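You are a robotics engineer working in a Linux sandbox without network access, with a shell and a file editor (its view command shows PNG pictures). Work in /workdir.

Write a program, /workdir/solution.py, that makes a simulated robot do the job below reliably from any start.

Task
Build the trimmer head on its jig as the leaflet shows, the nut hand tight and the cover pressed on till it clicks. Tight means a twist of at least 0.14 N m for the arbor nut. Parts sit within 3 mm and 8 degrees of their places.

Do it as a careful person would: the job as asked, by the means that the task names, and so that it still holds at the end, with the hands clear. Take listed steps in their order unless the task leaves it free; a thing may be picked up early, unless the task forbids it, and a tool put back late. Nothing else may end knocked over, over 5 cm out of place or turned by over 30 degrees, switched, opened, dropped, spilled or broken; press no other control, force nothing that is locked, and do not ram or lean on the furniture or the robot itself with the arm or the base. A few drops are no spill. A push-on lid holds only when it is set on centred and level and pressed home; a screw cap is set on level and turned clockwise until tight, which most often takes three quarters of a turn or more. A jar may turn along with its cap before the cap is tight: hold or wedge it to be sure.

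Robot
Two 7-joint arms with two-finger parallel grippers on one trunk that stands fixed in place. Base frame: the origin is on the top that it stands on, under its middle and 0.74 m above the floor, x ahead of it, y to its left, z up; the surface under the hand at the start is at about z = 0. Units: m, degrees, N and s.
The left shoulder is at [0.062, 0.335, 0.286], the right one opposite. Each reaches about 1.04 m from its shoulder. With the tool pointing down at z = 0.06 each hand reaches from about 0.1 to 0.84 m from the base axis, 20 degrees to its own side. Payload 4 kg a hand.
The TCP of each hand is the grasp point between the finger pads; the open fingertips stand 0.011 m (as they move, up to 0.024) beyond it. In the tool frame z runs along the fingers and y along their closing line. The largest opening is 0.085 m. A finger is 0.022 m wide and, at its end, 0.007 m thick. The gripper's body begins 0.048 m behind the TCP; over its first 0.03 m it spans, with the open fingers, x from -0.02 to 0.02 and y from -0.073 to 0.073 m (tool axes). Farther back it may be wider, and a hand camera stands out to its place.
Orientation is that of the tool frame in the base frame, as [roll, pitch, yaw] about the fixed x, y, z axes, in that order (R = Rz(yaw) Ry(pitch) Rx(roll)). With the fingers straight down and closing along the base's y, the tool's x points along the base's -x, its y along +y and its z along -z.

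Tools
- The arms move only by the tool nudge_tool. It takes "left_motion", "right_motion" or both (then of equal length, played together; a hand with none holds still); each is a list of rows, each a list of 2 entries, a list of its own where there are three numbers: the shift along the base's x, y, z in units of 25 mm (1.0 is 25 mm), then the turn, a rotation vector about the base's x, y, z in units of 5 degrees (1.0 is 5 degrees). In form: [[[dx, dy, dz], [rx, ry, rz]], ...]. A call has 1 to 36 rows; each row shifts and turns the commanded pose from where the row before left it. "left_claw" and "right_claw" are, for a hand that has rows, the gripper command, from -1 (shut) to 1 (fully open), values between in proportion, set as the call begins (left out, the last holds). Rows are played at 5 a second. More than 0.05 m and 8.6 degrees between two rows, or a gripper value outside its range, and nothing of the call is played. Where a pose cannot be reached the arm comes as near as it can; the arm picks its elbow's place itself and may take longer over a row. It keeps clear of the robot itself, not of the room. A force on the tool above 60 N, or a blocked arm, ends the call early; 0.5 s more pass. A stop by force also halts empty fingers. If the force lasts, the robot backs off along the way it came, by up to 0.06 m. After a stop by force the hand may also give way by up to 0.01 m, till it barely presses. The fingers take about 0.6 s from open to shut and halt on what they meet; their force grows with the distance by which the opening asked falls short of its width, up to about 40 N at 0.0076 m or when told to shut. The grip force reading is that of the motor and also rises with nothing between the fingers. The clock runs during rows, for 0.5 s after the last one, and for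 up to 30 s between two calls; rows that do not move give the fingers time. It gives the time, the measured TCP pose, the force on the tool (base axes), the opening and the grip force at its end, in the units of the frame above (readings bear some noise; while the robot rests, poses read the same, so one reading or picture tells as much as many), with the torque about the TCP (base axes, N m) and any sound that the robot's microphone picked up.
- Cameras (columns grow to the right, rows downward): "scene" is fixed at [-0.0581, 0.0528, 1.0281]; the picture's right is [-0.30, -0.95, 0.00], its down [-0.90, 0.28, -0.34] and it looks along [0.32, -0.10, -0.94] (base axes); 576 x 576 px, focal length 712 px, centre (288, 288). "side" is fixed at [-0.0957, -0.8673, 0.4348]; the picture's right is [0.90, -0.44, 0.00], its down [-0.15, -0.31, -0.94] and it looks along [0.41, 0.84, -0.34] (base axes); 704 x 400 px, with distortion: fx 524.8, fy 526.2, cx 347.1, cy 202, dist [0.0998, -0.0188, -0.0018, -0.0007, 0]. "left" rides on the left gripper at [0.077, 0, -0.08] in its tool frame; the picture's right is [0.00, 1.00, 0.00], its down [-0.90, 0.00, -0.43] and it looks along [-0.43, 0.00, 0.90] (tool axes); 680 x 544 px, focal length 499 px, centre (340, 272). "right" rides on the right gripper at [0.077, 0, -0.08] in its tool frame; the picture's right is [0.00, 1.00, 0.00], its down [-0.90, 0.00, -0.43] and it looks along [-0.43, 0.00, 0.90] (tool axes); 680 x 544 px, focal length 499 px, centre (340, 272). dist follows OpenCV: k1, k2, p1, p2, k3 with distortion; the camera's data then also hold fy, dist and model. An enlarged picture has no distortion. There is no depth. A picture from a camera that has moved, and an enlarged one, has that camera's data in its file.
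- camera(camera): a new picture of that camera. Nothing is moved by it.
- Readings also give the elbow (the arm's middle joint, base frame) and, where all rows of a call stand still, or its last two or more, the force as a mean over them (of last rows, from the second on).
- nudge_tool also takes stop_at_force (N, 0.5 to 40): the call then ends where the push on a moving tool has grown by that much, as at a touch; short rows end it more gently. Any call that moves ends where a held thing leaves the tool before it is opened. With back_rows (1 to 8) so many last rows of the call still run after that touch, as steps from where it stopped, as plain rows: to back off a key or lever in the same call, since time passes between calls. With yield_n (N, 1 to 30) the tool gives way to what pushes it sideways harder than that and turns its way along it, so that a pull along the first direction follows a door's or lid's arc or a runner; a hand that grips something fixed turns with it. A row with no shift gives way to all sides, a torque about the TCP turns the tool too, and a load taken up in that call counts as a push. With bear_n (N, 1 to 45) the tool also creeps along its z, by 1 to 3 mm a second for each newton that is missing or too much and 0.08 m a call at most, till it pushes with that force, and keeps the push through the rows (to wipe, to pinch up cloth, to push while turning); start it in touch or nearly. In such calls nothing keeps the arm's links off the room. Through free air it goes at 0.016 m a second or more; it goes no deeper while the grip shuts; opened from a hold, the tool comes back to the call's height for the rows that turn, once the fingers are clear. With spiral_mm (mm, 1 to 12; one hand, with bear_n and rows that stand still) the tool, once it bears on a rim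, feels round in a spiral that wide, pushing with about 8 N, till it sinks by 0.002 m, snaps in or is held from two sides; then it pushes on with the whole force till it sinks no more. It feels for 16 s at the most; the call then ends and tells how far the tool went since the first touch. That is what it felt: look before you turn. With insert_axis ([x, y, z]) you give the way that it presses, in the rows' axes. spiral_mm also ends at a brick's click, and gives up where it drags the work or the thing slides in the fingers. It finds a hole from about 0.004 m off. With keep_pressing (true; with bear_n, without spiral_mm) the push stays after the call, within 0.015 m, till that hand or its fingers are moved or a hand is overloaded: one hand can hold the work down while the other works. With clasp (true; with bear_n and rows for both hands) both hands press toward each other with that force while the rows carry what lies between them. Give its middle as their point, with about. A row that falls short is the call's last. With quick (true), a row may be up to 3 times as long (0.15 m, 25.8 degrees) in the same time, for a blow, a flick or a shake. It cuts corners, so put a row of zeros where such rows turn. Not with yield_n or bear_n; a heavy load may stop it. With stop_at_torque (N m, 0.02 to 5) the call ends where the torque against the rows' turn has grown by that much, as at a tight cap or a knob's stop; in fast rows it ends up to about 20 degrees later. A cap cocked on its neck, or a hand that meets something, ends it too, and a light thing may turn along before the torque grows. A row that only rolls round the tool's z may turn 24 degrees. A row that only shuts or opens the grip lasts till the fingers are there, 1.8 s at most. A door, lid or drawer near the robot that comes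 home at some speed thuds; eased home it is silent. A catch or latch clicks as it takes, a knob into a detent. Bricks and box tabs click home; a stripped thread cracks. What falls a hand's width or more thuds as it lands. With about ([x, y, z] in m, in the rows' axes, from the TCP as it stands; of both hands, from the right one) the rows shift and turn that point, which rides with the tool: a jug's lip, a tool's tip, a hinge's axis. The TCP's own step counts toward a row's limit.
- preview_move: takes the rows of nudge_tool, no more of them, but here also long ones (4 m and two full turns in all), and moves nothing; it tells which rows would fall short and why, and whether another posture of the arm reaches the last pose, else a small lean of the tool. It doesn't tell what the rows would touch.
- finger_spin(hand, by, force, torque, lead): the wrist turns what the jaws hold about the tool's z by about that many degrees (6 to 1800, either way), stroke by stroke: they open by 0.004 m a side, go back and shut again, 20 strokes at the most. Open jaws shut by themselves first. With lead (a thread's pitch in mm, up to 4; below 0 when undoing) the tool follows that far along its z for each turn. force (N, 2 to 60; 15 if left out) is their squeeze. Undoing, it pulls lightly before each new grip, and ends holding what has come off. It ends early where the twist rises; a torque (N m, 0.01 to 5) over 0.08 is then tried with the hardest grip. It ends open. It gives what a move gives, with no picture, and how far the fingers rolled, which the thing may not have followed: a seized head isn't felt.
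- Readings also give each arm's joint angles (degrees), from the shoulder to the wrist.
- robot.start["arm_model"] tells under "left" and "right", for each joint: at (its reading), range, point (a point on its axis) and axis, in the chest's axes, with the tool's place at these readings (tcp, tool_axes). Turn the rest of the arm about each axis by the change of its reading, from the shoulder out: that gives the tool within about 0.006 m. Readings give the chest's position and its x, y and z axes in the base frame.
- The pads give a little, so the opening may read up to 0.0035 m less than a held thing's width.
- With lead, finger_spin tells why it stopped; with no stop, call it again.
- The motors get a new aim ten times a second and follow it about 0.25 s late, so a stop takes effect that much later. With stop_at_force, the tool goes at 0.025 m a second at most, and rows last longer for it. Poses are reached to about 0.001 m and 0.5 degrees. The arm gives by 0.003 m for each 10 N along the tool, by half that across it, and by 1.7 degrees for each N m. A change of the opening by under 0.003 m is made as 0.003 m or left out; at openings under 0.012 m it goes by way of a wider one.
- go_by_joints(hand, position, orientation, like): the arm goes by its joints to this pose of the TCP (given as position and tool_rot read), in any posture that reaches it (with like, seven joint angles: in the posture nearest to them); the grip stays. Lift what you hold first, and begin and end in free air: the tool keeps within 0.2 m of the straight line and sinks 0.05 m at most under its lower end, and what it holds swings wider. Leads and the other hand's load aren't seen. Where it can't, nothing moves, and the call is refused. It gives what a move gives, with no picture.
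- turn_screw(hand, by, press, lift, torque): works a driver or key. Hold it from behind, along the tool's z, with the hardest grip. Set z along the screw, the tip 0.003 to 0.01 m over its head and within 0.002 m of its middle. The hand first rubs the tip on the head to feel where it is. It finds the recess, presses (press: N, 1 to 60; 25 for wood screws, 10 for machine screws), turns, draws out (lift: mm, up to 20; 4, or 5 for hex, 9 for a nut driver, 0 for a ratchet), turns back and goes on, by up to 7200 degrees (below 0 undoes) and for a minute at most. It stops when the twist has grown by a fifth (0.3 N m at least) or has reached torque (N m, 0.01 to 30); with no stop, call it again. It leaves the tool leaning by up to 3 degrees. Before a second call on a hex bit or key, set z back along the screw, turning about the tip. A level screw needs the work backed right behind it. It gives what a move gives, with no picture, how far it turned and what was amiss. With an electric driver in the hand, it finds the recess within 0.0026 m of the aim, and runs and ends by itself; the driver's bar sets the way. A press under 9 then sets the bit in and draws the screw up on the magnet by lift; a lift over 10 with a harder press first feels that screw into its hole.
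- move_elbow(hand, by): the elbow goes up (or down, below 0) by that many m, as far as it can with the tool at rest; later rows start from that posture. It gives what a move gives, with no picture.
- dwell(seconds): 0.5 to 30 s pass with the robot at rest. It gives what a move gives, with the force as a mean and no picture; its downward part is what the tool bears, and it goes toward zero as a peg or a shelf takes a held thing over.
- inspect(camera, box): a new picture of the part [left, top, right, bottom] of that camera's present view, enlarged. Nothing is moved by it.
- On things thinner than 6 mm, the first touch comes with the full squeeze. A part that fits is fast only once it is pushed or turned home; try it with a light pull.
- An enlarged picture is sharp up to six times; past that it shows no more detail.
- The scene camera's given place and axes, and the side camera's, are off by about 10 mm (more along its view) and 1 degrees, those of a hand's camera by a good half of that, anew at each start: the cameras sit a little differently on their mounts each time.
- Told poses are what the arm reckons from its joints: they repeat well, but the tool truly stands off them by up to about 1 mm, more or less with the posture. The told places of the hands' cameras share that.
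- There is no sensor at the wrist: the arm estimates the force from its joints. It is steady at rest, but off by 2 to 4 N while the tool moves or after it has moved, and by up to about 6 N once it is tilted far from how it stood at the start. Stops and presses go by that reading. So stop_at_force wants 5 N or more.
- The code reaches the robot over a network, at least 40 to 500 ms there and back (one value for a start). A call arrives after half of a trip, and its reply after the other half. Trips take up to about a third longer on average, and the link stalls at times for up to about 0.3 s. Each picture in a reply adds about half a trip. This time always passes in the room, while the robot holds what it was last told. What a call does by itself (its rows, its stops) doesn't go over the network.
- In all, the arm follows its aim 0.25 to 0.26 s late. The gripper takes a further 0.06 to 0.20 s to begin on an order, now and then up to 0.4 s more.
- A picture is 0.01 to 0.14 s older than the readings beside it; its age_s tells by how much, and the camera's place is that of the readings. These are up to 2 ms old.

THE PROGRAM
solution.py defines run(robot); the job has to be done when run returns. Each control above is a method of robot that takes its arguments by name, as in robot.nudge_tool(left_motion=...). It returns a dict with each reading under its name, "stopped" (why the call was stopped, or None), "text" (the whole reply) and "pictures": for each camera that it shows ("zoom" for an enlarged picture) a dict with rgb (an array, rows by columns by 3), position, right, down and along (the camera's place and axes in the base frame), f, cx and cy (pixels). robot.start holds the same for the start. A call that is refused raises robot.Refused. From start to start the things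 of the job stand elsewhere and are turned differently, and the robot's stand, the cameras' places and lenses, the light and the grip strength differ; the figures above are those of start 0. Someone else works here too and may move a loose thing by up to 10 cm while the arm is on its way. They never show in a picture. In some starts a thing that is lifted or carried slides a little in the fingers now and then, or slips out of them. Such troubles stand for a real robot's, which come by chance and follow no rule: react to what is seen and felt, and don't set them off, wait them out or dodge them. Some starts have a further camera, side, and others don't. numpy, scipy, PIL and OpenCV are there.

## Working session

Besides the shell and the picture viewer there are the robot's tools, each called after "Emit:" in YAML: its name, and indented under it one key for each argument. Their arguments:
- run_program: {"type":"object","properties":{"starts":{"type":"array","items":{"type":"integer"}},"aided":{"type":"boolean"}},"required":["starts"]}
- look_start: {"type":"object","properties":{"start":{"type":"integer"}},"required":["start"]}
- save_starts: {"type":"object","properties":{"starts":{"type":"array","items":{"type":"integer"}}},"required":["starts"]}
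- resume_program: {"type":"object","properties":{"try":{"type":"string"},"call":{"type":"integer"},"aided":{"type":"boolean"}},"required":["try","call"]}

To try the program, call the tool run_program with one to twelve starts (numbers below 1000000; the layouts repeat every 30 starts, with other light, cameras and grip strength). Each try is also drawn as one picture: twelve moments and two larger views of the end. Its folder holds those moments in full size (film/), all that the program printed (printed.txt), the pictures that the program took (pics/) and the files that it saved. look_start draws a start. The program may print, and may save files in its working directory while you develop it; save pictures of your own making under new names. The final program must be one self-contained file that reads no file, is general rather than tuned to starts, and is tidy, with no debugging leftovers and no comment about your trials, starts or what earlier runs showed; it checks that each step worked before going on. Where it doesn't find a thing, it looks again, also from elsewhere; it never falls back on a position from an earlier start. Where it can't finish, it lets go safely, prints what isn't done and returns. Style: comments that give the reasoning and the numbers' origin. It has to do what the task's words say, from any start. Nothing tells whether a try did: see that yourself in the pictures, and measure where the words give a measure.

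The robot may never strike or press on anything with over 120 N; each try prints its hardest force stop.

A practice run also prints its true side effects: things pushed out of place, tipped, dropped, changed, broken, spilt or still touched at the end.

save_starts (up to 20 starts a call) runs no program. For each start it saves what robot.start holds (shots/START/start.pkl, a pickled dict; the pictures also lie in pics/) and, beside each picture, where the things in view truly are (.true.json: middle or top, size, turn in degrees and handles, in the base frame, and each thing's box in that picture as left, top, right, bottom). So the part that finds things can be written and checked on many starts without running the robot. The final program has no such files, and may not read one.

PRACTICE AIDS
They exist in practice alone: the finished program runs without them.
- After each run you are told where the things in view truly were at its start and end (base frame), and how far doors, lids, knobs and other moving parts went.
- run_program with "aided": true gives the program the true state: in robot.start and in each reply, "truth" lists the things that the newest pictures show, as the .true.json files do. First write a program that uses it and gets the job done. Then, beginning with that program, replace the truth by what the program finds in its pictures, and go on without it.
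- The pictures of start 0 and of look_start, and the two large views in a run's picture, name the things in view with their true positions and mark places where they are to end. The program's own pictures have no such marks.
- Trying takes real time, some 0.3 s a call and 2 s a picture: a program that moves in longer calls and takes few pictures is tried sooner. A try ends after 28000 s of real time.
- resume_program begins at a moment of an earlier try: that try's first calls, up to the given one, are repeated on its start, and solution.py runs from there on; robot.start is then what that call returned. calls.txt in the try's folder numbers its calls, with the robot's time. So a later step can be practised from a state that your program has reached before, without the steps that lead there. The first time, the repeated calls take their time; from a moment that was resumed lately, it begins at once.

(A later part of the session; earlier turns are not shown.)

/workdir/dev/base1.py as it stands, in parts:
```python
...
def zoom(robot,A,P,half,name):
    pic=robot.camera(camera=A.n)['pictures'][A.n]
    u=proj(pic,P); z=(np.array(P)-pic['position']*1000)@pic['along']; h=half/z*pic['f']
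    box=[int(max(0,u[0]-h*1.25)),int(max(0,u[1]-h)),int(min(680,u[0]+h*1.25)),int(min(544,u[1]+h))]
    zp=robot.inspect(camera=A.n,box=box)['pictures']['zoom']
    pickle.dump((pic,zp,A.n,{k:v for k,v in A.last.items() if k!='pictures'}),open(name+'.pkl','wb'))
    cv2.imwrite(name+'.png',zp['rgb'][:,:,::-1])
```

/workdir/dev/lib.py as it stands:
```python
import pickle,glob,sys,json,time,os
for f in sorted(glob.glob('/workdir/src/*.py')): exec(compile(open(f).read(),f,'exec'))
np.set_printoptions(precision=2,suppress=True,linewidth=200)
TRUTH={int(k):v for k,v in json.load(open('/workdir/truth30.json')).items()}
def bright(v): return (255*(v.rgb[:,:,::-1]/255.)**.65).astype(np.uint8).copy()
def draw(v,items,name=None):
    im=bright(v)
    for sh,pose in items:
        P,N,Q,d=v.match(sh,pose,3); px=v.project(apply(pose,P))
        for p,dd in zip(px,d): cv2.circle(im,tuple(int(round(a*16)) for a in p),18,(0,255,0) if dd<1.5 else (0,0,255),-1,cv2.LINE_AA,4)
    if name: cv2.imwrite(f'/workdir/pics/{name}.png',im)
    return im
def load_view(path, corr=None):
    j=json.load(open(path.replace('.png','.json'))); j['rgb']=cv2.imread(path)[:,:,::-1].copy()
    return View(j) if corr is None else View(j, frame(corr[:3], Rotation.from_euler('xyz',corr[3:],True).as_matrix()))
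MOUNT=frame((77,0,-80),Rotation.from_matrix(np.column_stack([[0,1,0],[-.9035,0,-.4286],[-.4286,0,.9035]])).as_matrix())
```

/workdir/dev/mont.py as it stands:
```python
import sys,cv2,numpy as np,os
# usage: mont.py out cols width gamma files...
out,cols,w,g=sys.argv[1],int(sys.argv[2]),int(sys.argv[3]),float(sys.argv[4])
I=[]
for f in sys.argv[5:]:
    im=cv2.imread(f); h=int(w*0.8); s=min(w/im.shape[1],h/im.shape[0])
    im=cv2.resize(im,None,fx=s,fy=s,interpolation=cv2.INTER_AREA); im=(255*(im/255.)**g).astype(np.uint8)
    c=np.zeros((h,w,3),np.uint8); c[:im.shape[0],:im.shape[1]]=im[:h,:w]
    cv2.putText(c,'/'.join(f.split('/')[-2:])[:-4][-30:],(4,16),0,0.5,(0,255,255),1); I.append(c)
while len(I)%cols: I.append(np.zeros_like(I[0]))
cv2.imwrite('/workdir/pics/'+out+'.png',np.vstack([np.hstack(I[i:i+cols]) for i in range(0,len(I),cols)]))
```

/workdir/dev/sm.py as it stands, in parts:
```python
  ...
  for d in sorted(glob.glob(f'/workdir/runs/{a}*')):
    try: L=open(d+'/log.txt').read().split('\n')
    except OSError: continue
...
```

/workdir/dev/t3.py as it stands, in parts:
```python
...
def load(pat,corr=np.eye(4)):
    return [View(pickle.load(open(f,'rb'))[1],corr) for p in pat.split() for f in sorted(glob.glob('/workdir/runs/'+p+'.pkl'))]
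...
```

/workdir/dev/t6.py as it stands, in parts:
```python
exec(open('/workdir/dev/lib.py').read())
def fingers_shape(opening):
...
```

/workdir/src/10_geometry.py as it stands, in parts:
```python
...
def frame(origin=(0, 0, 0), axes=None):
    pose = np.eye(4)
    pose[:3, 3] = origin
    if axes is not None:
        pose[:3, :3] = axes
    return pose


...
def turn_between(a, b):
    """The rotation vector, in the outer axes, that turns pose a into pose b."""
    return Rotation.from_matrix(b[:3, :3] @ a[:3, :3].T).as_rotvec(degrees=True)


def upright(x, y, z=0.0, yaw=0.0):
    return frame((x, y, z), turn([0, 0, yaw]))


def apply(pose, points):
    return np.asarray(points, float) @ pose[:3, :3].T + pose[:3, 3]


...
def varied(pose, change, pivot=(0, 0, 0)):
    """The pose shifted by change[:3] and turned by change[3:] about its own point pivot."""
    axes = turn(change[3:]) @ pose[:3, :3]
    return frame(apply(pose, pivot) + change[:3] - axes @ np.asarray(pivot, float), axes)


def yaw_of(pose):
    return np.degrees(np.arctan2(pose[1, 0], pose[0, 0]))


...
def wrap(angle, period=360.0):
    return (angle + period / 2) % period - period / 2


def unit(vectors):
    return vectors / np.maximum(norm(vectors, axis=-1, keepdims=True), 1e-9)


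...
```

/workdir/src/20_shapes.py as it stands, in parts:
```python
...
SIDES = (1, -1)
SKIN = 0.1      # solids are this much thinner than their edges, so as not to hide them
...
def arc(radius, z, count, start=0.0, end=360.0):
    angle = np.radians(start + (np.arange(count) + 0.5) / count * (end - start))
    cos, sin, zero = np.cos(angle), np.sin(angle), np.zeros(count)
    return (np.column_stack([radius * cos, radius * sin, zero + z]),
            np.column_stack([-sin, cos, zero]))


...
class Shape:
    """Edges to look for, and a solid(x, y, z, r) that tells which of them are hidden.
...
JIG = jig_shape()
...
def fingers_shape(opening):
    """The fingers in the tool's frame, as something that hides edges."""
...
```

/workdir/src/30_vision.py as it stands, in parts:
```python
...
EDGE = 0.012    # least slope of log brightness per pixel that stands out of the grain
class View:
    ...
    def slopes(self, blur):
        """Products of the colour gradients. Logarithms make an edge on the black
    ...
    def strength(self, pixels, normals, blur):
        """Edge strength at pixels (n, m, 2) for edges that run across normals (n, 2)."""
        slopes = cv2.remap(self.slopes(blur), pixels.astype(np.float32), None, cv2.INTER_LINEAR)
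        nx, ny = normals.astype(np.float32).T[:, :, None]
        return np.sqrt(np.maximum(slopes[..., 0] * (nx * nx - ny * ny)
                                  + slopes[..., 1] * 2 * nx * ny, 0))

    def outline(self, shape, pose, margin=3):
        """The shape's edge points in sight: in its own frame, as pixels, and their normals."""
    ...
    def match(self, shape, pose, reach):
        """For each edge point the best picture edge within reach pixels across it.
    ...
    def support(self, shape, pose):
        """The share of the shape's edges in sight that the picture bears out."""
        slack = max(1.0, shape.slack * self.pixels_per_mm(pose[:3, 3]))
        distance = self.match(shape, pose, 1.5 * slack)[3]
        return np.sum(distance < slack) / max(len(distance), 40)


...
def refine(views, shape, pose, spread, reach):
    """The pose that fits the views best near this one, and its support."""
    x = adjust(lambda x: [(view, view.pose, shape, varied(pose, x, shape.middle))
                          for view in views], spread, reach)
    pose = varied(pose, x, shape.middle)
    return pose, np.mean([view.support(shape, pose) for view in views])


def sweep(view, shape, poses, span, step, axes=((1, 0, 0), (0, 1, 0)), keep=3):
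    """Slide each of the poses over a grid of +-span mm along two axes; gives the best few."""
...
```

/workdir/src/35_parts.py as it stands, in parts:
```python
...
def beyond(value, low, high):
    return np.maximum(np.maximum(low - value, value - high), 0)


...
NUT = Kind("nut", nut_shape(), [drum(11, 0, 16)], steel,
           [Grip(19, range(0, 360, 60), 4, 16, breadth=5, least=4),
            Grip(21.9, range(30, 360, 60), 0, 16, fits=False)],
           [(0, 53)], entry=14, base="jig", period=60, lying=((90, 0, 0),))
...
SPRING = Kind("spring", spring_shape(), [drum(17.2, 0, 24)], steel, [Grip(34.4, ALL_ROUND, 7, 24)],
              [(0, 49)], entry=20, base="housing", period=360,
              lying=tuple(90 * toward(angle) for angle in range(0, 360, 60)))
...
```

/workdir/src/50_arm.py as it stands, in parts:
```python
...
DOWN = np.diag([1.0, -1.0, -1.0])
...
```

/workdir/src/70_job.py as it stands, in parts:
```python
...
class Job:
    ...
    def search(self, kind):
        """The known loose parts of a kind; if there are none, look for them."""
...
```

```bash
cd /workdir && cat > dev/t7.py <<'E'
exec(open('/workdir/dev/lib.py').read())
import re
for d in sys.argv[1:]:
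    cals=[np.array(re.sub(r'[\[\]]',' ',l).split()[2:],float) for l in open(d+'/log.txt') if l.startswith('cal')]
    zs=sorted(glob.glob(d+'/pics/*zoom.png'))[:8]
    for c,fs in zip(cals,(zs[:4],zs[4:])):
        jig=upright(c[6],c[7],0,c[11]); print(d,c[:6])
        for f in fs:
            v=load_view(f,c[:6]); p,s=refine([v],JIG,jig,[3,3,3,2,2,2],1.0); p2,s2=refine([v],JIG,jig,[3,3,3,0,0,2],1.0)
            print('  %.2f'%v.support(JIG,jig),'free',p[:3,3]-jig[:3,3],turn_between(jig,p),'%.2f'%s,' level',p2[:3,3]-jig[:3,3],'%.2f'%s2)
E
python3 dev/t7.py runs/023_start5 runs/023_start2 runs/022_start26
```

```text
runs/023_start5 [-0.2  1.4 -1.5 -0.1  0.1  0.1]
  0.88 free [-0.16  0.14  0.1 ] [-0.03  0.16  0.06] 0.85  level [-0.07  0.15  0.11] 0.82
  0.71 free [-0.04 -0.11  1.14] [-0.29 -0.05  0.03] 0.78  level [-0.04  0.11  0.5 ] 0.76
  0.79 free [0.16 0.03 0.02] [ 0.17 -0.33  0.26] 0.85  level [-0.52 -0.16 -0.85] 0.92
  0.79 free [ 0.18  0.   -0.51] [ 0.25 -0.01 -0.06] 0.82  level [ 0.16 -0.06 -0.19] 0.79
runs/023_start5 [-6.5  8.7  6.5 -0.6  0.1 -0.4]
  0.66 free [0.32 0.09 0.57] [ 0.06 -0.17 -0.  ] 0.85  level [0.25 0.1  0.51] 0.83
  0.88 free [-0.1   0.22 -0.  ] [0.15 0.   0.01] 0.88  level [-0.1   0.1  -0.11] 0.91
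  0.70 free [-0.24 -0.58 -0.46] [ 0.16  0.19 -0.19] 0.82  level [-0.14 -0.66 -0.45] 0.80
  0.66 free [ 0.01 -0.33  0.  ] [-0.19  0.02 -0.31] 0.78  level [ 0.04 -0.21 -0.06] 0.79
runs/023_start2 [ 0.6 -3.8 -7.4 -0.2  0.1 -0.1]
  0.84 free [-0.22 -0.26  0.3 ] [-0.16  0.12  0.04] 0.85  level [-0.18 -0.16  0.37] 0.85
  0.85 free [0.27 0.23 0.8 ] [ 0.19 -0.31  0.07] 0.96  level [0.08 0.14 0.11] 0.84
  0.93 free [ 0.05 -0.02  0.13] [ 0.08 -0.03 -0.12] 0.94  level [ 0.02 -0.06  0.08] 0.94
  0.92 free [ 0.07 -0.07  0.01] [-0.12  0.07 -0.01] 0.95  level [0.12 0.   0.06] 0.95
runs/023_start2 [-0.2 -4.1  4.8 -0.3  0.2 -0.5]
  0.79 free [-0.39 -0.02 -0.24] [-0.06  0.41  0.14] 0.93  level [-0.16  0.02 -0.26] 0.86
  0.52 free [0.06 0.64 0.96] [-0.43 -0.37  0.18] 0.92  level [-0.39  0.89 -0.13] 0.82
  0.90 free [-0.01 -0.25 -0.46] [-0.04 -0.05  0.14] 0.89  level [-0.05 -0.23 -0.49] 0.90
  0.86 free [ 0.11  0.12 -0.1 ] [0.01 0.11 0.03] 0.86  level [ 0.15  0.11 -0.06] 0.86
runs/022_start26 [ 1.4 -4.9 -6.1 -0.3 -0.4  0.2]
  0.78 free [-0.27 -0.31  0.26] [-0.21  0.   -0.18] 0.86  level [-0.24 -0.19  0.18] 0.85
  0.82 free [0.13 0.29 0.05] [ 0.08 -0.03 -0.04] 0.90  level [ 0.11  0.24 -0.03] 0.91
  0.94 free [-0.24  0.04 -0.33] [ 0.15  0.14 -0.07] 0.94  level [-0.12 -0.05 -0.2 ] 0.94
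  0.94 free [-0.04 -0.1   0.13] [-0.13  0.1  -0.08] 0.93  level [ 0.03 -0.02  0.23] 0.94
runs/022_start26 [ 1.5  0.1  1.8 -0.1  0.1  0.4]
  0.93 free [0.28 0.04 0.23] [ 0.18 -0.15 -0.12] 0.91  level [ 0.19 -0.05  0.18] 0.92
  0.83 free [-0.03  0.05 -0.18] [ 0.01  0.03 -0.2 ] 0.84  level [-0.02  0.05 -0.18] 0.84
  0.92 free [-0.23  0.04 -0.26] [-0.    0.19 -0.1 ] 0.95  level [-0.13  0.1  -0.14] 0.95
  0.69 free [-0.26 -0.46  0.13] [-0.31 -0.07 -0.27] 0.89  level [-0.26 -0.25  0.11] 0.86
```

```bash
cd /workdir && sed -n 78,97p runs/023_start5/log.txt | cut -c1-330; grep -n -A9 'lowered\|seat \[' runs/023_start2/log.txt | grep -B2 'lower/stay' | cut -c1-420 | sed 's/stopped in row 3 (.*hand): //; s/the commanded pose is now the measured one//'
```

```text
. r 158.3 add/move [ 469.1 -125.5 83.4] h40 t0 F [-0. 1. -2.] w18.8
load [ -0.4 -0. -28.8 -0.4 -1.3 0.1] 0.81 #18
. r 161.4 travel/move [451.6 -4.7 109.7] h45 t1 F [-0. 2. 1.] w18.8
load [ -4.5 -0.5 -32.4 -0.9 2.9 -0.2] 0.88 #19
seat [ 0. 0. -0. 0. 0. -0.]
. r 163.0 settle/move [452.4 -3.5 102.6] h45 t3 F [1. 1. 0.] w18.8
. r 164.9 lower/feel [452.1 -3.6 95.6] h45 t3 F [1. 2. 2.] w18.8 {'stopped': 'touch'}
. r 169.6 lower/stay [449.5 -6. 89. ] h45 t3 F [0. 2. 2.] w18.8 {'stopped': 'stopped in row 3 (right hand): it sank and bears again, or is held from two sides; the commanded pose is now the measured one', 'the right tool went si': '[-0.0026, -0.0026, -0.0068]'}
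lowered True gap 3.3 [-2.8 -2.6]
. r 232.2 fit/screw_on [450. -6. 87.2] h-165 t3 F [-1. 1. 0.] w29.2 {'fingers rolled': '930.0', 'strokes': '6'}
. r 304.1 fit/screw_on [449.5 -6.2 84.8] h-165 t3 F [ 1. 2. -0.] w29.2 {'fingers rolled': '900.0', 'strokes': '6'}
. r 341.9 fit/screw_on [449.4 -6.1 83.9] h-78 t3 F [1. 1. 1.] w29.2 {'stopped': 'the twist at the wrist rose to the torque asked for', 'fingers rolled': '322.0', 'strokes': '4'}
. r 343.4 set_jaws/stay [449.4 -6.1 83.7] h-78 t3 F [1. 1. 1.] w29.2
. r 344.2 let_go/move [447.7 -8.2 127.5] h-78 t3 F [-0. 2. -0.] w29.2
fit check_seated nut [450.2 -4.7 51.9 -0.3 0.2 42.3] 0.97 #20
FITTED nut
. r 347.9 travel/move [ 499.2 -335.6 439.7] h-0 t0 F [ 1. 0. -2.] w29.2
. l 352.5 travel/move [ 138.2 -135.9 118.7] h-25 t0 F [-1. -2. 1.] w22.8
grasp eyelet left cost 1 open 23 fits stands [-0. 0. 29.3]
scan eye(141,-134)0.70 spo(221,-69)0.65 -> ['eye', 'spo'] 1.4s #21
129-. r 370.9 settle/move [354.6 49.3 102.2] h61 t1 F [0. 1. 1.] w34.4
130-. r 374.1 lower/feel [355.1 49.4 83. ] h61 t1 F [-1. -0. 2.] w34.4 {'stopped': 'touch'}
131-. r 383.8 lower/stay [354. 49.4 78.7] h61 t2 F [-0. 1. 1.] w34.4 {'stopped': 'it sank and bears again, or is held from two sides; ', 'the right tool went si': '[-0.0012, 0.0002, -0.0041]'}
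--
173-. l 435.6 settle/move [355.6 50.2 119.5] h-74 t1 F [ 1. -0. -0.] w43.7
174-. l 437.5 lower/feel [355.8 49.6 113.9] h-74 t1 F [-1. 1. 1.] w43.7 {'stopped': 'touch'}
175-. l 447.2 lower/stay [354.3 47.8 106.9] h-74 t1 F [-1. -0. -1.] w43.7 {'stopped': 'it sank and bears again, or is held from two sides; ', 'the left tool went sin': '[-0.0017, -0.0019, -0.0069]'}
```

```bash
cd /workdir && cat > dev/t8.py <<'E'
exec(open('/workdir/dev/lib.py').read())
import re
print(list(TRUTH[0].items())[:1] if isinstance(TRUTH[0],dict) else TRUTH[0][:1])
E
python3 dev/t8.py | cut -c1-400
```

```text
[{'name': 'head housing', 'centre': [0.246, 0.149, 0.018], 'size': [0.099, 0.104, 0.036], 'yaw': 158.0, 'tilt': 0, 'foot_top_z': [0.0, 0.036], 'box': [330, 0, 468, 54]}]
```

```bash
cd /workdir && python3 dev/mont.py a 3 450 1 runs/023_start5/d018* runs/023_start5/d019* runs/023_start5/d020* runs/023_start5/d033* runs/023_start5/d034* runs/023_start4/d002*
```

```text
(no output)
```

View /workdir/pics/a.png

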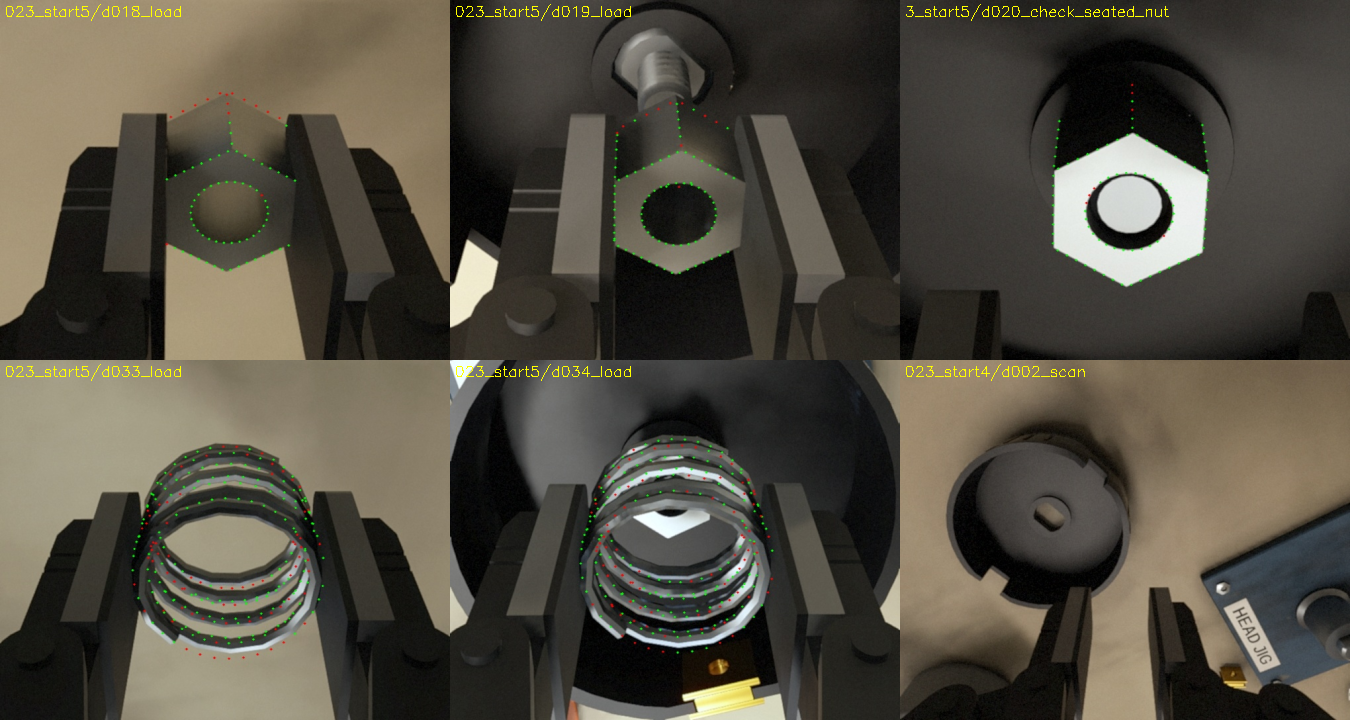

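```bash
cd /workdir && cat >> dev/lib.py <<'E'
import re
def raw_for(d,n):
    f=glob.glob(f'{d}/d{n:03d}_*')[0]; a=cv2.resize(cv2.imread(f),(64,64),interpolation=cv2.INTER_AREA).astype(float); best=(1e9,0)
    for g in glob.glob(d+'/pics/*.png'):
        b=cv2.resize(255*(cv2.imread(g,cv2.IMREAD_REDUCED_COLOR_4)/255.)**.7,(64,64),interpolation=cv2.INTER_AREA); best=min(best,(np.abs(a-b).mean(),g))
    return best[1]
def cals(d): return {l.split()[1][0]:np.array(re.sub(r'[\[\]]',' ',l).split()[2:],float) for l in open(d+'/log.txt') if l.startswith('cal')}
def P6(p): return np.r_[p[:3, 3], Rotation.from_matrix(p[:3, :3]).as_euler('xyz', True)]
def fromP6(c): return frame(c[:3], Rotation.from_euler('xyz',c[3:],True).as_matrix())
E
cat > dev/t8.py <<'E'
exec(open('/workdir/dev/lib.py').read())
d='runs/023_start5'; c=cals(d)['l']; ims=[]
for n in (33,34):
    v=load_view(raw_for(d,n),c[:6]); v.pose=MOUNT@v.correction; v.screens=[(fingers_shape(34.5),np.eye(4))]
    sh=SPRING.shape; D=frame(axes=DOWN); h0=D@fromP6([0,0,-30,0,0,-105.6]); t=time.time()
    ray=unit(apply(h0,sh.middle)-v.pose[:3,3])
    sw=[varied(h0,np.r_[s*ray,0,a,0],sh.middle) for a in range(-30,31,4) for s in (-5,0,5,10)]
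    res=[]
    for g in sweep(v,sh,sw,7,.5,keep=8):
        p,s=refine([v],sh,g,[4,1,4,1,8,3],1.0); dist=v.match(sh,p,4)[3]; res.append((s,p))
        print(P6(D@g),'->',apply(p,sh.middle),turn_between(h0,p),'%.2f'%s,'%.2f'%np.mean(np.exp(-(dist/2)**2)))
    print(time.time()-t); ims.append(draw(v,[(sh,max(res,key=lambda r:r[0])[1])]))
cv2.imwrite('pics/a.png',np.hstack(ims))
E
python3 dev/t8.py
```

```text
[  -3.49    0.48  -37.94   -1.93   -0.54 -105.59] -> [-2.08 -0.36 24.72] [ 0.2  -0.25  0.08] 0.70 0.53
[  -0.45   -0.01  -33.97   -1.93   -0.54 -105.59] -> [ 0.37  0.07 21.53] [-0.11  0.11 -0.11] 0.76 0.61
[  -1.74   -0.01  -33.39  -17.38   -4.77 -104.87] -> [ 1.35 -0.29 23.08] [  0.25 -18.27   0.46] 0.69 0.50
[  -0.12   -0.51  -33.97    1.93    0.54 -105.59] -> [ 0.04  0.28 21.42] [ 0.41  1.76 -0.38] 0.77 0.60
[  -0.79   -0.01  -33.91   -5.78   -1.61 -105.52] -> [-0.39  0.17 23.18] [-0.21 -7.22 -0.21] 0.71 0.54
[   1.08   -1.    -29.99   -1.93   -0.54 -105.59] -> [ 1.48  1.01 18.03] [-0.03 -1.71  0.11] 0.67 0.48
[  -9.07   -1.52  -37.07  -21.26   -5.78 -104.51] -> [-4.76  1.39 26.44] [ -0.1  -20.72  -0.23] 0.67 0.50
[  -5.83   -0.52  -37.88   -5.78   -1.61 -105.52] -> [-5.86  0.59 27.58] [ 0.24 -6.    0.18] 0.67 0.53
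0.41626834869384766
[  -5.16    0.48  -37.76   -9.64   -2.68 -105.37] -> [-2.   -0.38 24.42] [ 0.12 -9.83  0.09] 0.72 0.51
[  -1.79    0.49  -33.91   -5.78   -1.61 -105.52] -> [-0.37 -0.53 21.85] [-0.05 -5.55 -0.13] 0.70 0.50
[  -6.66   -0.52  -37.76   -9.64   -2.68 -105.37] -> [-4.94  0.54 25.98] [ 0.41 -9.86  0.51] 0.77 0.57
[  -9.57   -2.02  -37.07  -21.26   -5.78 -104.51] -> [-5.28  1.81 26.05] [  0.07 -21.13   0.17] 0.68 0.53
[  -0.26   -0.5   -28.79  -25.16   -6.77 -104.09] -> [ 4.72  0.54 17.92] [ -0.89 -24.29  -1.81] 0.70 0.51
[  -6.78   -1.52  -37.36  -17.38   -4.77 -104.87] -> [-3.42  1.36 26.44] [ -0.11 -16.63  -0.16] 0.73 0.54
[ -10.83   -1.02  -36.73  -25.16   -6.77 -104.09] -> [-4.6   1.02 24.93] [ -0.18 -24.05  -0.36] 0.68 0.55
[  -6.97    0.48  -37.59  -13.5    -3.73 -105.16] -> [-3.21 -0.37 24.68] [  0.01 -12.63  -0.01] 0.69 0.51
0.39861631393432617
```

View /workdir/pics/a.png

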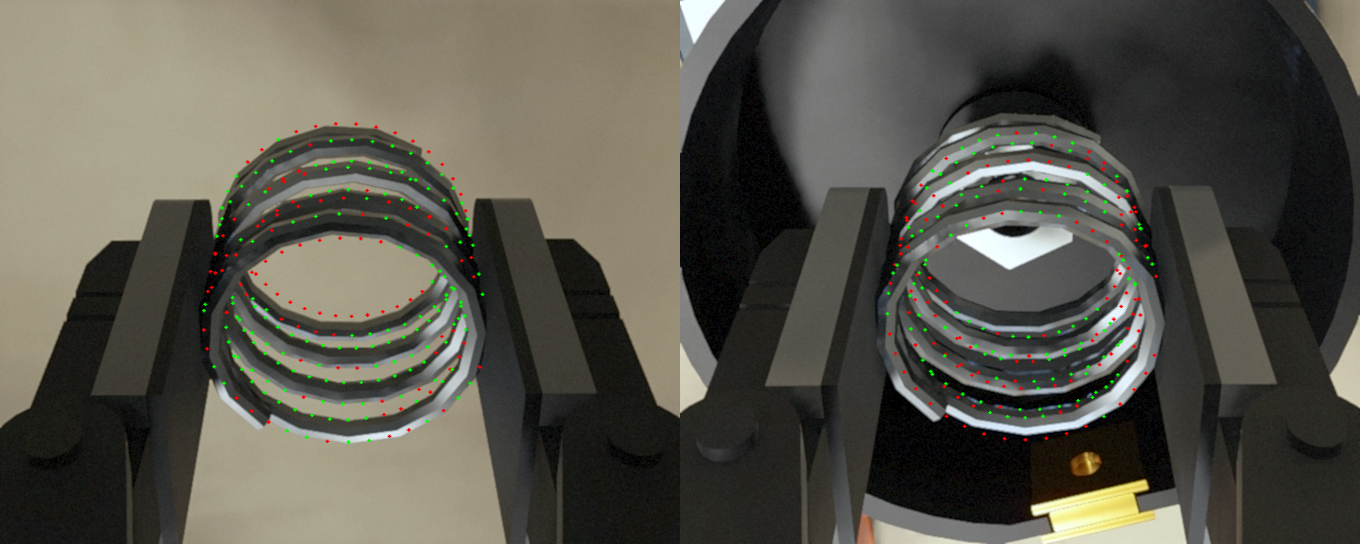

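```bash
cd /workdir && cat > dev/t8.py <<'E'
exec(open('/workdir/dev/lib.py').read())
d='runs/023_start5'; c=cals(d)['l']; ims=[]
def power(v,sh,p):
    _,px,n=v.outline(sh,p); st=np.arange(-1,1.1,.5); q=v.strength(px[:,None]+st[:,None]*n[:,None],n,1.0).max(1); return np.mean(q/(q+6*EDGE))
for n in (33,34):
    v=load_view(raw_for(d,n),c[:6]); v.pose=MOUNT@v.correction; v.screens=[(fingers_shape(34.5),np.eye(4))]
    sh=SPRING.shape; D=frame(axes=DOWN); h0=D@fromP6([0,0,-30,0,0,-105.6]); t=time.time()
    ray=unit(apply(h0,sh.middle)-v.pose[:3,3])
    sw=[varied(h0@upright(0,0,0,y),np.r_[s*ray,0,a,0],sh.middle) for a in range(-24,25,2) for s in (-3,0,3,6,9) for y in (-30,-15,0,15,30)]
    res=[]
    for g in sweep(v,sh,sw,4.8,.3,keep=20):
        p,s=refine([v],sh,g,[4,1,4,1,8,10],0.5); res.append((power(v,sh,p),s,p,len(res)))
    res.sort(key=lambda r:-r[0])
    for w,s,p,i in res[:5]+res[-1:]: print(i,p[:3,3],apply(p,sh.middle),turn_between(h0,p),'%.2f %.3f'%(s,w))
    print(time.time()-t, 'run fit', power(v,sh,D@fromP6([-4,-.2,-31,-10.3,-2.9,-105.6]))); ims.append(draw(v,[(sh,res[0][2])]))
cv2.imwrite('pics/a.png',np.hstack(ims)[80:480])
E
python3 dev/t8.py
```

```text
4 [ 0.18  0.13 33.05] [ 0.17  0.13 21.05] [  0.01   0.08 -33.93] 0.88 0.599
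3 [ 0.32  0.14 32.92] [ 0.31  0.12 20.92] [ -0.08   0.01 -34.17] 0.85 0.598
2 [-0.51  0.1  34.09] [-0.43  0.04 22.09] [ -0.22  -0.41 -16.34] 0.81 0.590
9 [-1.5  -0.13 35.1 ] [-1.2  -0.18 23.11] [ -0.07  -1.41 -15.15] 0.78 0.590
1 [ 0.76  0.07 32.48] [ 0.68  0.07 20.48] [ -0.1    0.34 -33.03] 0.85 0.584
15 [-0.12 -0.   32.49] [ 0.41  0.01 20.5 ] [-0.26 -2.52 14.36] 0.77 0.540
3.2921125888824463 run fit 0.45450366
0 [ 0.11  0.12 33.01] [ 0.07  0.12 21.01] [ -0.01   0.19 -30.06] 0.88 0.622
4 [ 0.22  0.17 33.09] [ 0.14  0.2  21.09] [  0.08   0.41 -17.24] 0.87 0.613
3 [-0.91 -0.09 34.05] [-0.9  -0.13 22.05] [ -0.19  -0.1  -30.54] 0.80 0.612
1 [-0.18  0.03 33.13] [ 0.2   0.12 21.14] [  0.89  -1.62 -30.84] 0.86 0.609
2 [-2.14 -0.31 35.5 ] [-1.74 -0.41 23.51] [  0.09  -1.99 -32.47] 0.78 0.602
14 [-4.46  0.48 36.5 ] [-3.66  0.55 24.53] [-0.76 -3.81 32.8 ] 0.74 0.560
3.324179172515869 run fit 0.49252886
```

View /workdir/pics/a.png

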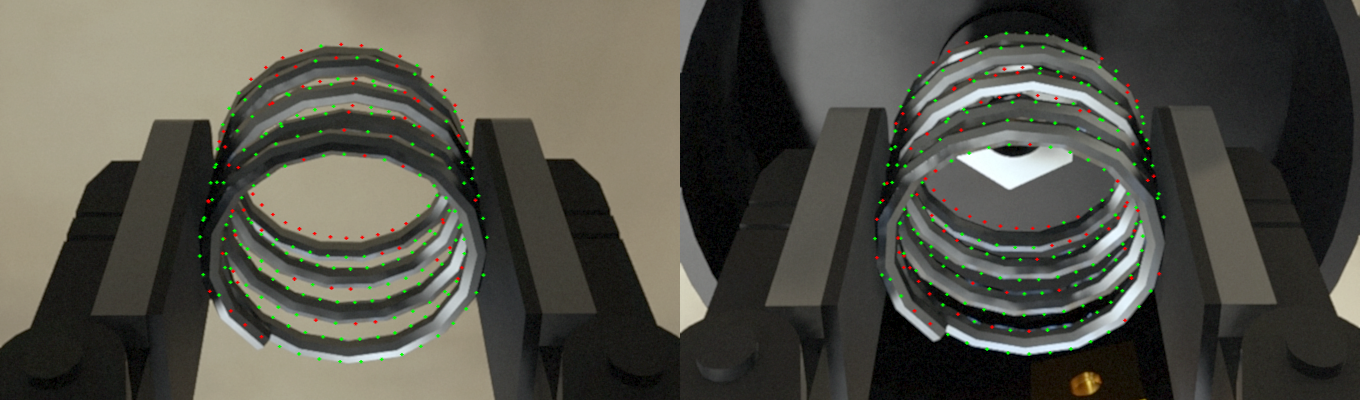

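```bash
cd /workdir && cat > dev/t9.py <<'E'
exec(open('/workdir/dev/lib.py').read())
d='runs/023_start5'
a,b=[load_view(raw_for(d,n)) for n in (18,19)]; print(a.f,a.centre,b.f,b.centre)
e=[np.clip(np.sqrt(norm(v.slopes(1.0),axis=2))*4000,0,255).astype(np.uint8) for v in (a,b)]
M=np.array([[a.f/b.f,0,a.centre[0]-b.centre[0]*a.f/b.f],[0,a.f/b.f,a.centre[1]-b.centre[1]*a.f/b.f]]); e[1]=cv2.warpAffine(e[1],M,(680,544))
cv2.imwrite('pics/a.png',np.dstack([e[1],e[1],e[0]])[100:460,120:560])
E
python3 dev/t9.py
```

```text
1164.7 [263.6  85.9] 1169.7 [262.1  87.4]
```

View /workdir/pics/a.png

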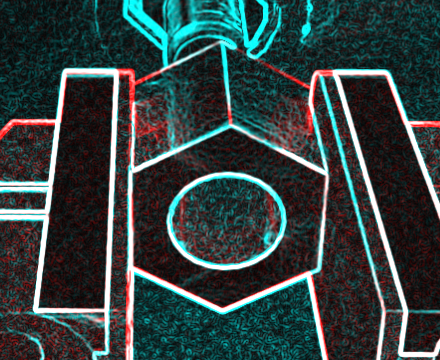

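```bash
cd /workdir && cat > dev/loads.py <<'E'
import sys,glob,re,numpy as np
np.set_printoptions(precision=1,suppress=True)
num=lambda s: np.array(re.search(r'\[([^\]]*)\]',s).group(1).split(),float)
for a in sys.argv[1:]:
  for d in sorted(glob.glob(f'/workdir/runs/{a}*')):
    o=''
    for l in open(d+'/log.txt'):
        if l.startswith('grasp'): k=l.split()[1][:3]; h=num(l); first=True
        if l.startswith('load'):
            p=num(l); o+=(f' {k}' if first else '')+f'({p[0]-h[0]:.1f},{-p[2]-h[2]:.1f})'; first=False
    print(d.split('/')[-1],o)
E
python3 dev/loads.py 023
```

```text
023_start0  hou(-0.2,0.5)(-0.2,0.6)
023_start1  hou(0.4,0.9)(0.4,0.9) nut(-0.1,0.6)(-0.1,0.4) eye(-0.2,-0.2)(-0.1,-0.2) eye(-0.2,-0.2)(-0.2,-0.4) eye(0.2,-0.7)(0.4,-0.9) spr(0.1,0.1)(0.0,0.3) spr(0.2,0.1)(0.0,0.3) spo(-0.0,0.5)(-0.1,0.6) kno(-1.1,-0.1)(-1.1,-0.2) cov(0.1,0.2)(0.0,0.3)
023_start2  hou(-0.1,-0.3)(0.0,-0.4) nut(0.1,0.8)(-0.1,1.0) eye(0.5,-0.7)(0.7,-1.0) eye(0.0,0.4)(0.2,0.1) spr(-0.7,0.5)(-0.9,0.5) spo(-0.2,0.9)(-0.0,0.7) kno(-0.8,0.2)(-0.9,0.2) cov(1.1,-0.9)(1.1,-0.8)
023_start3  hou(-0.1,1.0)(-0.1,1.1) nut(-0.4,0.9)(-0.4,0.7) eye(0.2,-0.1)(0.4,-0.2) eye(0.9,0.2)(0.8,0.5) spr(0.7,-0.7)(1.1,-1.1) spo(-0.3,1.5)(-0.2,1.5) kno(0.4,0.9)(0.3,1.3) cov(-0.4,1.3)(-0.5,1.5) cov(-1.2,1.4)(-1.2,1.5)
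023_start4 
023_start5  hou(-0.9,0.4)(-0.9,0.5) nut(-0.4,0.6)(-4.5,4.2) eye(-1.4,0.4)(-1.3,0.4) eye(-1.1,0.5)(-1.0,0.5) spr(-4.0,0.9)(-4.5,1.4) spo(-0.1,0.4)(-0.1,0.5) kno(-1.3,1.2)(-1.4,1.2)
```

```bash
cd /workdir && cat > dev/t9.py <<'E'
exec(open('/workdir/dev/lib.py').read())
out=[]
for d in ['runs/022_start26']+sorted(glob.glob('runs/023*')):
    c=cals(d)
    for l in open(d+'/log.txt'):
        if l.startswith('. '): arm=l[2]; w=float(re.search(r' w([\d.]+)',l).group(1))
        if l.startswith(('fit take spring','fit check_seated spring')) and float(l.split()[-2])>.6:
            p=fromP6(np.array(re.search(r'\[([^\]]*)\]',l).group(1).split(),float)); f=raw_for(d,int(l.split('#')[1])); out.append((f,c[arm][:6],w,p,l.split()[1]))
pickle.dump(out,open('dev/springs.pkl','wb'))
ims=[]
for f,c,w,p,k in [o for o in out if o[-1]=='take'][:3]:
    v=load_view(f,c); ims.append(cv2.resize(bright(v)[60:480,160:520],None,fx=1.25,fy=1.25))
cv2.imwrite('pics/a.png',np.hstack(ims)); print(len(out))
E
python3 dev/t9.py; python3 -c "
import json; print([t for t in json.load(open('/workdir/truth30.json'))['0'] if 'spring' in t['name']])"
```

```text
11
[{'name': 'head spring', 'centre': [0.143, 0.293, 0.012], 'size': [0.034, 0.034, 0.024], 'yaw': -135.0, 'tilt': 0, 'foot_top_z': [0.0, 0.024]}]
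```

View /workdir/pics/a.png

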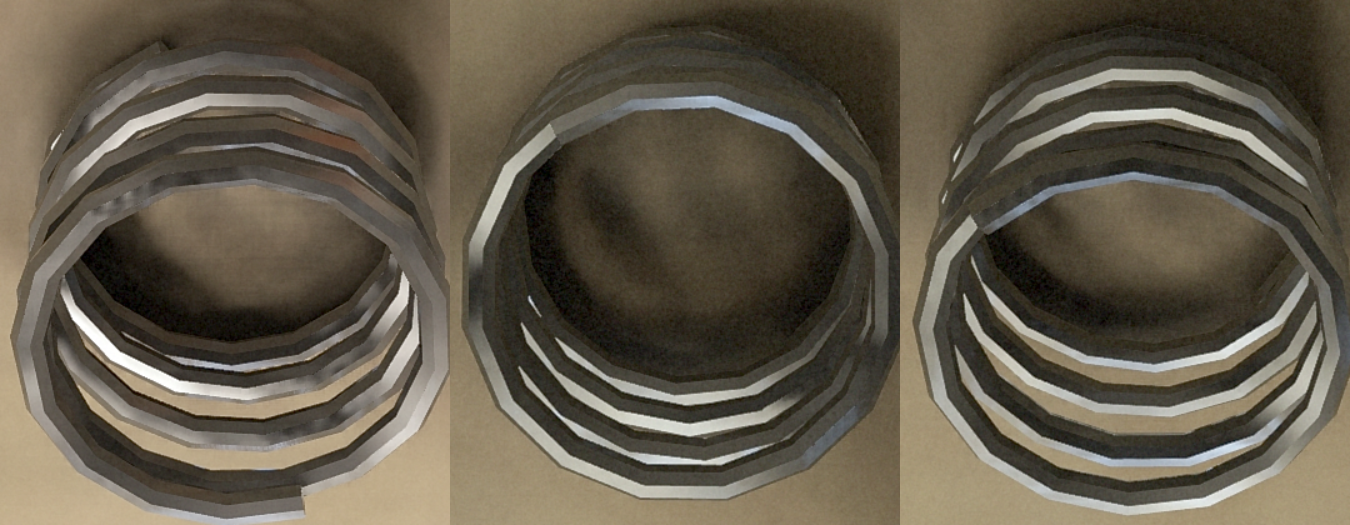

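```bash
cd /workdir && cat > dev/t10.py <<'E'
exec(open('/workdir/dev/lib.py').read())
from scipy.optimize import minimize
S=pickle.load(open('dev/springs.pkl','rb'))
def power(v,sh,p):
    _,px,n=v.outline(sh,p); q=v.strength(px[:,None],n,1.5)[:,0]; return np.mean(q/(q+4*EDGE))
def spring(R=15.8,w=1.35,pitch=6.7,lo=1.3,hi=22.2,N=0,mid=12,T=4.5):
    def rise(turns): return np.clip(mid + pitch * (turns - T/2), lo, hi)
    turns = np.linspace(0, T, 200)
    rr = R*np.cos(np.pi/N)/np.cos((turns*N%1-.5)*2*np.pi/N) if N else R
    wire = np.column_stack([rr * np.cos(2 * np.pi * turns), rr * np.sin(2 * np.pi * turns), rise(turns)])
    tangents = unit(np.gradient(wire, axis=0))
    def contour(eye):
        aside = w * unit(np.cross(tangents, eye - wire))
        return [(wire + side * aside, tangents) for side in SIDES]
    Rm=np.mean(rr); ww=w-.25
    def solid(x, y, z, r):
        inside = abs(r - Rm) < ww
        along = np.arctan2(y[inside], x[inside]) / (2 * np.pi) % 1 + np.arange(5)[:, None]
        gap = np.hypot(r[inside] - Rm, z[inside] - rise(along))
        inside[inside] = np.any((gap < ww) & (along < T), axis=0)
        return inside
    return Shape(17, 24, [], solid, contour, slack=0.35)
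V=[]
for f,c,w,p,k in S:
    v=load_view(f,c); v.screens=[(fingers_shape(w),v.told@inv(MOUNT))]
    if k!='take': v.screens.append((NUT.shape,upright(*p[:2,3],53)))
    V.append((v,upright(*p[:2,3],0 if k=='take' else 49,yaw_of(p)),f))
def best(v,sh,p):
    g=sweep(v,sh,[upright(*p[:3,3],y) for y in range(0,360,6)],3,.3,keep=8)
    r=[refine([v],sh,q,[2,2,1,0,0,5],.5)[0] for q in g]; w=[power(v,sh,q) for q in r]; return r[int(np.argmax(w))],max(w)
if __name__=='__main__':
  for kw in [{},dict(N=14,R=16),dict(N=16,R=16),dict(N=13,R=16),dict(N=15,R=16),dict(N=14,R=16,w=1.2),dict(N=14,R=16,w=1.2,pitch=6.2),dict(N=14,R=16,w=1.2,hi=22.8,lo=1.2)]:
    sh=spring(**kw); r=[best(v,sh,p) for v,p,f in V]; print(kw,'%.3f'%np.mean([x[1] for x in r]),np.array([x[1] for x in r]))
    if not kw or len(kw)==3: print(np.array([np.r_[(q-p)[:3,3],wrap(yaw_of(q)-yaw_of(p))] for (q,_),(v,p,f) in zip(r,V)]).T)
E
time python3 dev/t10.py
```

```text
{} 0.637 [0.62 0.7  0.57 0.66 0.7  0.65 0.69 0.54 0.62 0.63 0.63]
[[  -0.15   -0.07    0.06    0.31   -0.24   -0.13    0.01    0.15    0.45   -1.44   -0.08]
 [  -0.47    0.61    0.07    0.09    0.06   -0.22   -0.25   -0.64   -0.37    0.59   -0.24]
 [   0.66    0.32    0.21   -0.09   -0.16   -0.09   -0.37    0.01   -0.2    -0.74   -0.56]
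 [  82.87  -37.33   46.24  178.4    22.27 -154.34   11.67  -52.56  -21.54   74.87  -39.75]]
{'N': 14, 'R': 16} 0.616 [0.6  0.67 0.55 0.63 0.67 0.62 0.67 0.52 0.61 0.6  0.62]
{'N': 16, 'R': 16} 0.629 [0.61 0.69 0.57 0.65 0.69 0.64 0.68 0.54 0.62 0.61 0.62]
{'N': 13, 'R': 16} 0.613 [0.59 0.67 0.55 0.63 0.67 0.61 0.66 0.52 0.61 0.6  0.64]
{'N': 15, 'R': 16} 0.622 [0.61 0.68 0.56 0.65 0.68 0.63 0.66 0.53 0.61 0.61 0.62]
{'N': 14, 'R': 16, 'w': 1.2} 0.621 [0.6  0.67 0.57 0.63 0.68 0.62 0.66 0.51 0.62 0.6  0.67]
[[  -0.17   -0.19   -0.06    0.71   -0.88    0.     -0.14    0.54   -0.17   -0.8    -0.09]
 [  -0.09    0.79   -0.02    0.02    0.01    0.02   -0.88   -0.79   -0.      0.4    -0.18]
 [   0.81    0.31    0.3     0.61   -0.31    0.25   -0.37    0.51   -0.19    0.3    -0.2 ]
 [  77.    -25.57   68.84 -171.2    88.18 -147.68   90.49  -50.87  -46.52   74.75   -3.14]]
{'N': 14, 'R': 16, 'w': 1.2, 'pitch': 6.2} 0.622 [0.58 0.68 0.56 0.63 0.69 0.61 0.67 0.52 0.64 0.59 0.67]
{'N': 14, 'R': 16, 'w': 1.2, 'hi': 22.8, 'lo': 1.2} 0.615 [0.59 0.66 0.57 0.61 0.68 0.61 0.67 0.5  0.61 0.59 0.67]
real	0m28.111s
user	0m30.115s
sys	0m0.795s
```

```bash
cd /workdir && cat > dev/t11.py <<'E'
__name__='x'; exec(open('/workdir/dev/t10.py').read())
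def env(R=15.7,w=1.3,lo=1.5,hi=22.3,slack=.45):
    wire,tangents=(np.vstack(c) for c in zip(arc(R,hi,60),arc(R,lo,60)))
    def contour(eye):
        aside = w * unit(np.cross(tangents, eye - wire))
        return [(wire + side * aside, tangents) for side in SIDES]
    def solid(x,y,z,r): return np.hypot(r-R,beyond(z,lo,hi))<w-SKIN
    return Shape(17,24,[],solid,contour,slack=slack)
def best(v,sh,p):
    g=sweep(v,sh,[p],4,.4,keep=4)
    r=[refine([v],sh,q,[2,2,1,0,0,0],.8)[0] for q in g]; w=[power(v,sh,q) for q in r]; return r[int(np.argmax(w))],max(w),w,[v.support(sh,q) for q in r]
sh=env(); ims=[]
for v,p,f in V:
    q,w,ws,ss=best(v,sh,p); print((q-p)[:3,3],np.array(ws),np.array(ss)); ims.append(draw(v,[(sh,q)])[60:480,170:510])
d='runs/023_start5'; c=cals(d)['l']
for n in (33,34):
    v=load_view(raw_for(d,n),c[:6]); v.pose=MOUNT@v.correction; v.screens=[(fingers_shape(34.5),np.eye(4))]
    D=frame(axes=DOWN); h0=D@fromP6([0,0,-30,0,0,-105.6]); ray=unit(apply(h0,sh.middle)-v.pose[:3,3])
    sw=[varied(h0,np.r_[s*ray,0,a,0],sh.middle) for a in range(-24,25,4) for s in (-3,0,3,6,9)]; res=[]
    for g in sweep(v,sh,sw,6,.5,keep=6):
        p,s=refine([v],sh,g,[4,1,4,1,8,0],0.8); res.append((power(v,sh,p),p)); print(p[:3,3],turn_between(h0,p),'%.2f %.2f'%(s,res[-1][0]))
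    ims.append(draw(v,[(sh,max(res,key=lambda r:r[0])[1])])[60:480,170:510])
cv2.imwrite('pics/a.png',np.vstack([np.hstack([ims[i] for i in r]) for r in ((0,2,7,9),(1,10,11,12))]))
E
time python3 dev/t11.py
```

```text
[-0.48 -0.44 -0.06] [0.5  0.46 0.42 0.43] [0.91 0.84 0.85 0.82]
[-0.2   0.64 -0.19] [0.62 0.56 0.51 0.48] [0.94 0.85 0.8  0.77]
[0.16 0.09 0.18] [0.54 0.38 0.38 0.39] [0.94 0.74 0.85 0.89]
[ 0.01  0.02 -0.38] [0.56 0.44 0.39 0.41] [0.96 0.84 0.82 0.84]
[-0.09 -0.07 -0.15] [0.62 0.54 0.51 0.5 ] [0.92 0.87 0.79 0.82]
[-0.04 -0.32 -0.46] [0.58 0.48 0.49 0.47] [0.95 0.78 0.78 0.81]
[ 0.09 -0.22 -0.54] [0.59 0.53 0.51 0.47] [0.9  0.72 0.7  0.72]
[ 1.02 -1.04  0.1 ] [0.43 0.37 0.36 0.36] [0.84 0.72 0.71 0.69]
[ 0.96 -0.73  0.54] [0.58 0.49 0.46 0.42] [0.88 0.73 0.72 0.67]
[-0.88  0.35  0.21] [0.49 0.42 0.41 0.4 ] [0.84 0.76 0.77 0.65]
[ 0.19 -0.31 -0.33] [0.61 0.48 0.49 0.47] [0.92 0.69 0.69 0.66]
[-4.22  1.2  37.25] [-0.64 -3.74  0.02] 0.86 0.62
[-1.74  0.08 34.29] [ 0.02 -8.32 -0.  ] 0.86 0.60
[-1.13 -0.22 31.34] [  0.52 -16.43  -0.07] 0.86 0.60
[-1.3   0.29 32.77] [  0.2  -11.81  -0.02] 0.80 0.59
[-1.13  0.34 34.27] [-0.13 -3.67  0.  ] 0.88 0.59
[-3.95  1.2  34.17] [ -0.34 -15.35   0.05] 0.84 0.59
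[-9.68  0.92 36.92] [ -0.29 -24.18   0.06] 0.83 0.62
[-6.42  1.34 35.48] [  0.19 -20.66  -0.03] 0.82 0.61
[-3.83  0.61 32.66] [ -0.2  -19.27   0.04] 0.84 0.61
[-4.5   0.36 37.26] [  0.16 -16.11  -0.02] 0.83 0.60
[-0.68  0.77 31.85] [ -0.22 -11.61   0.02] 0.86 0.63
[-9.65  1.11 37.54] [  0.03 -20.    -0.  ] 0.81 0.60
real	0m6.229s
user	0m6.258s
sys	0m0.181s
```

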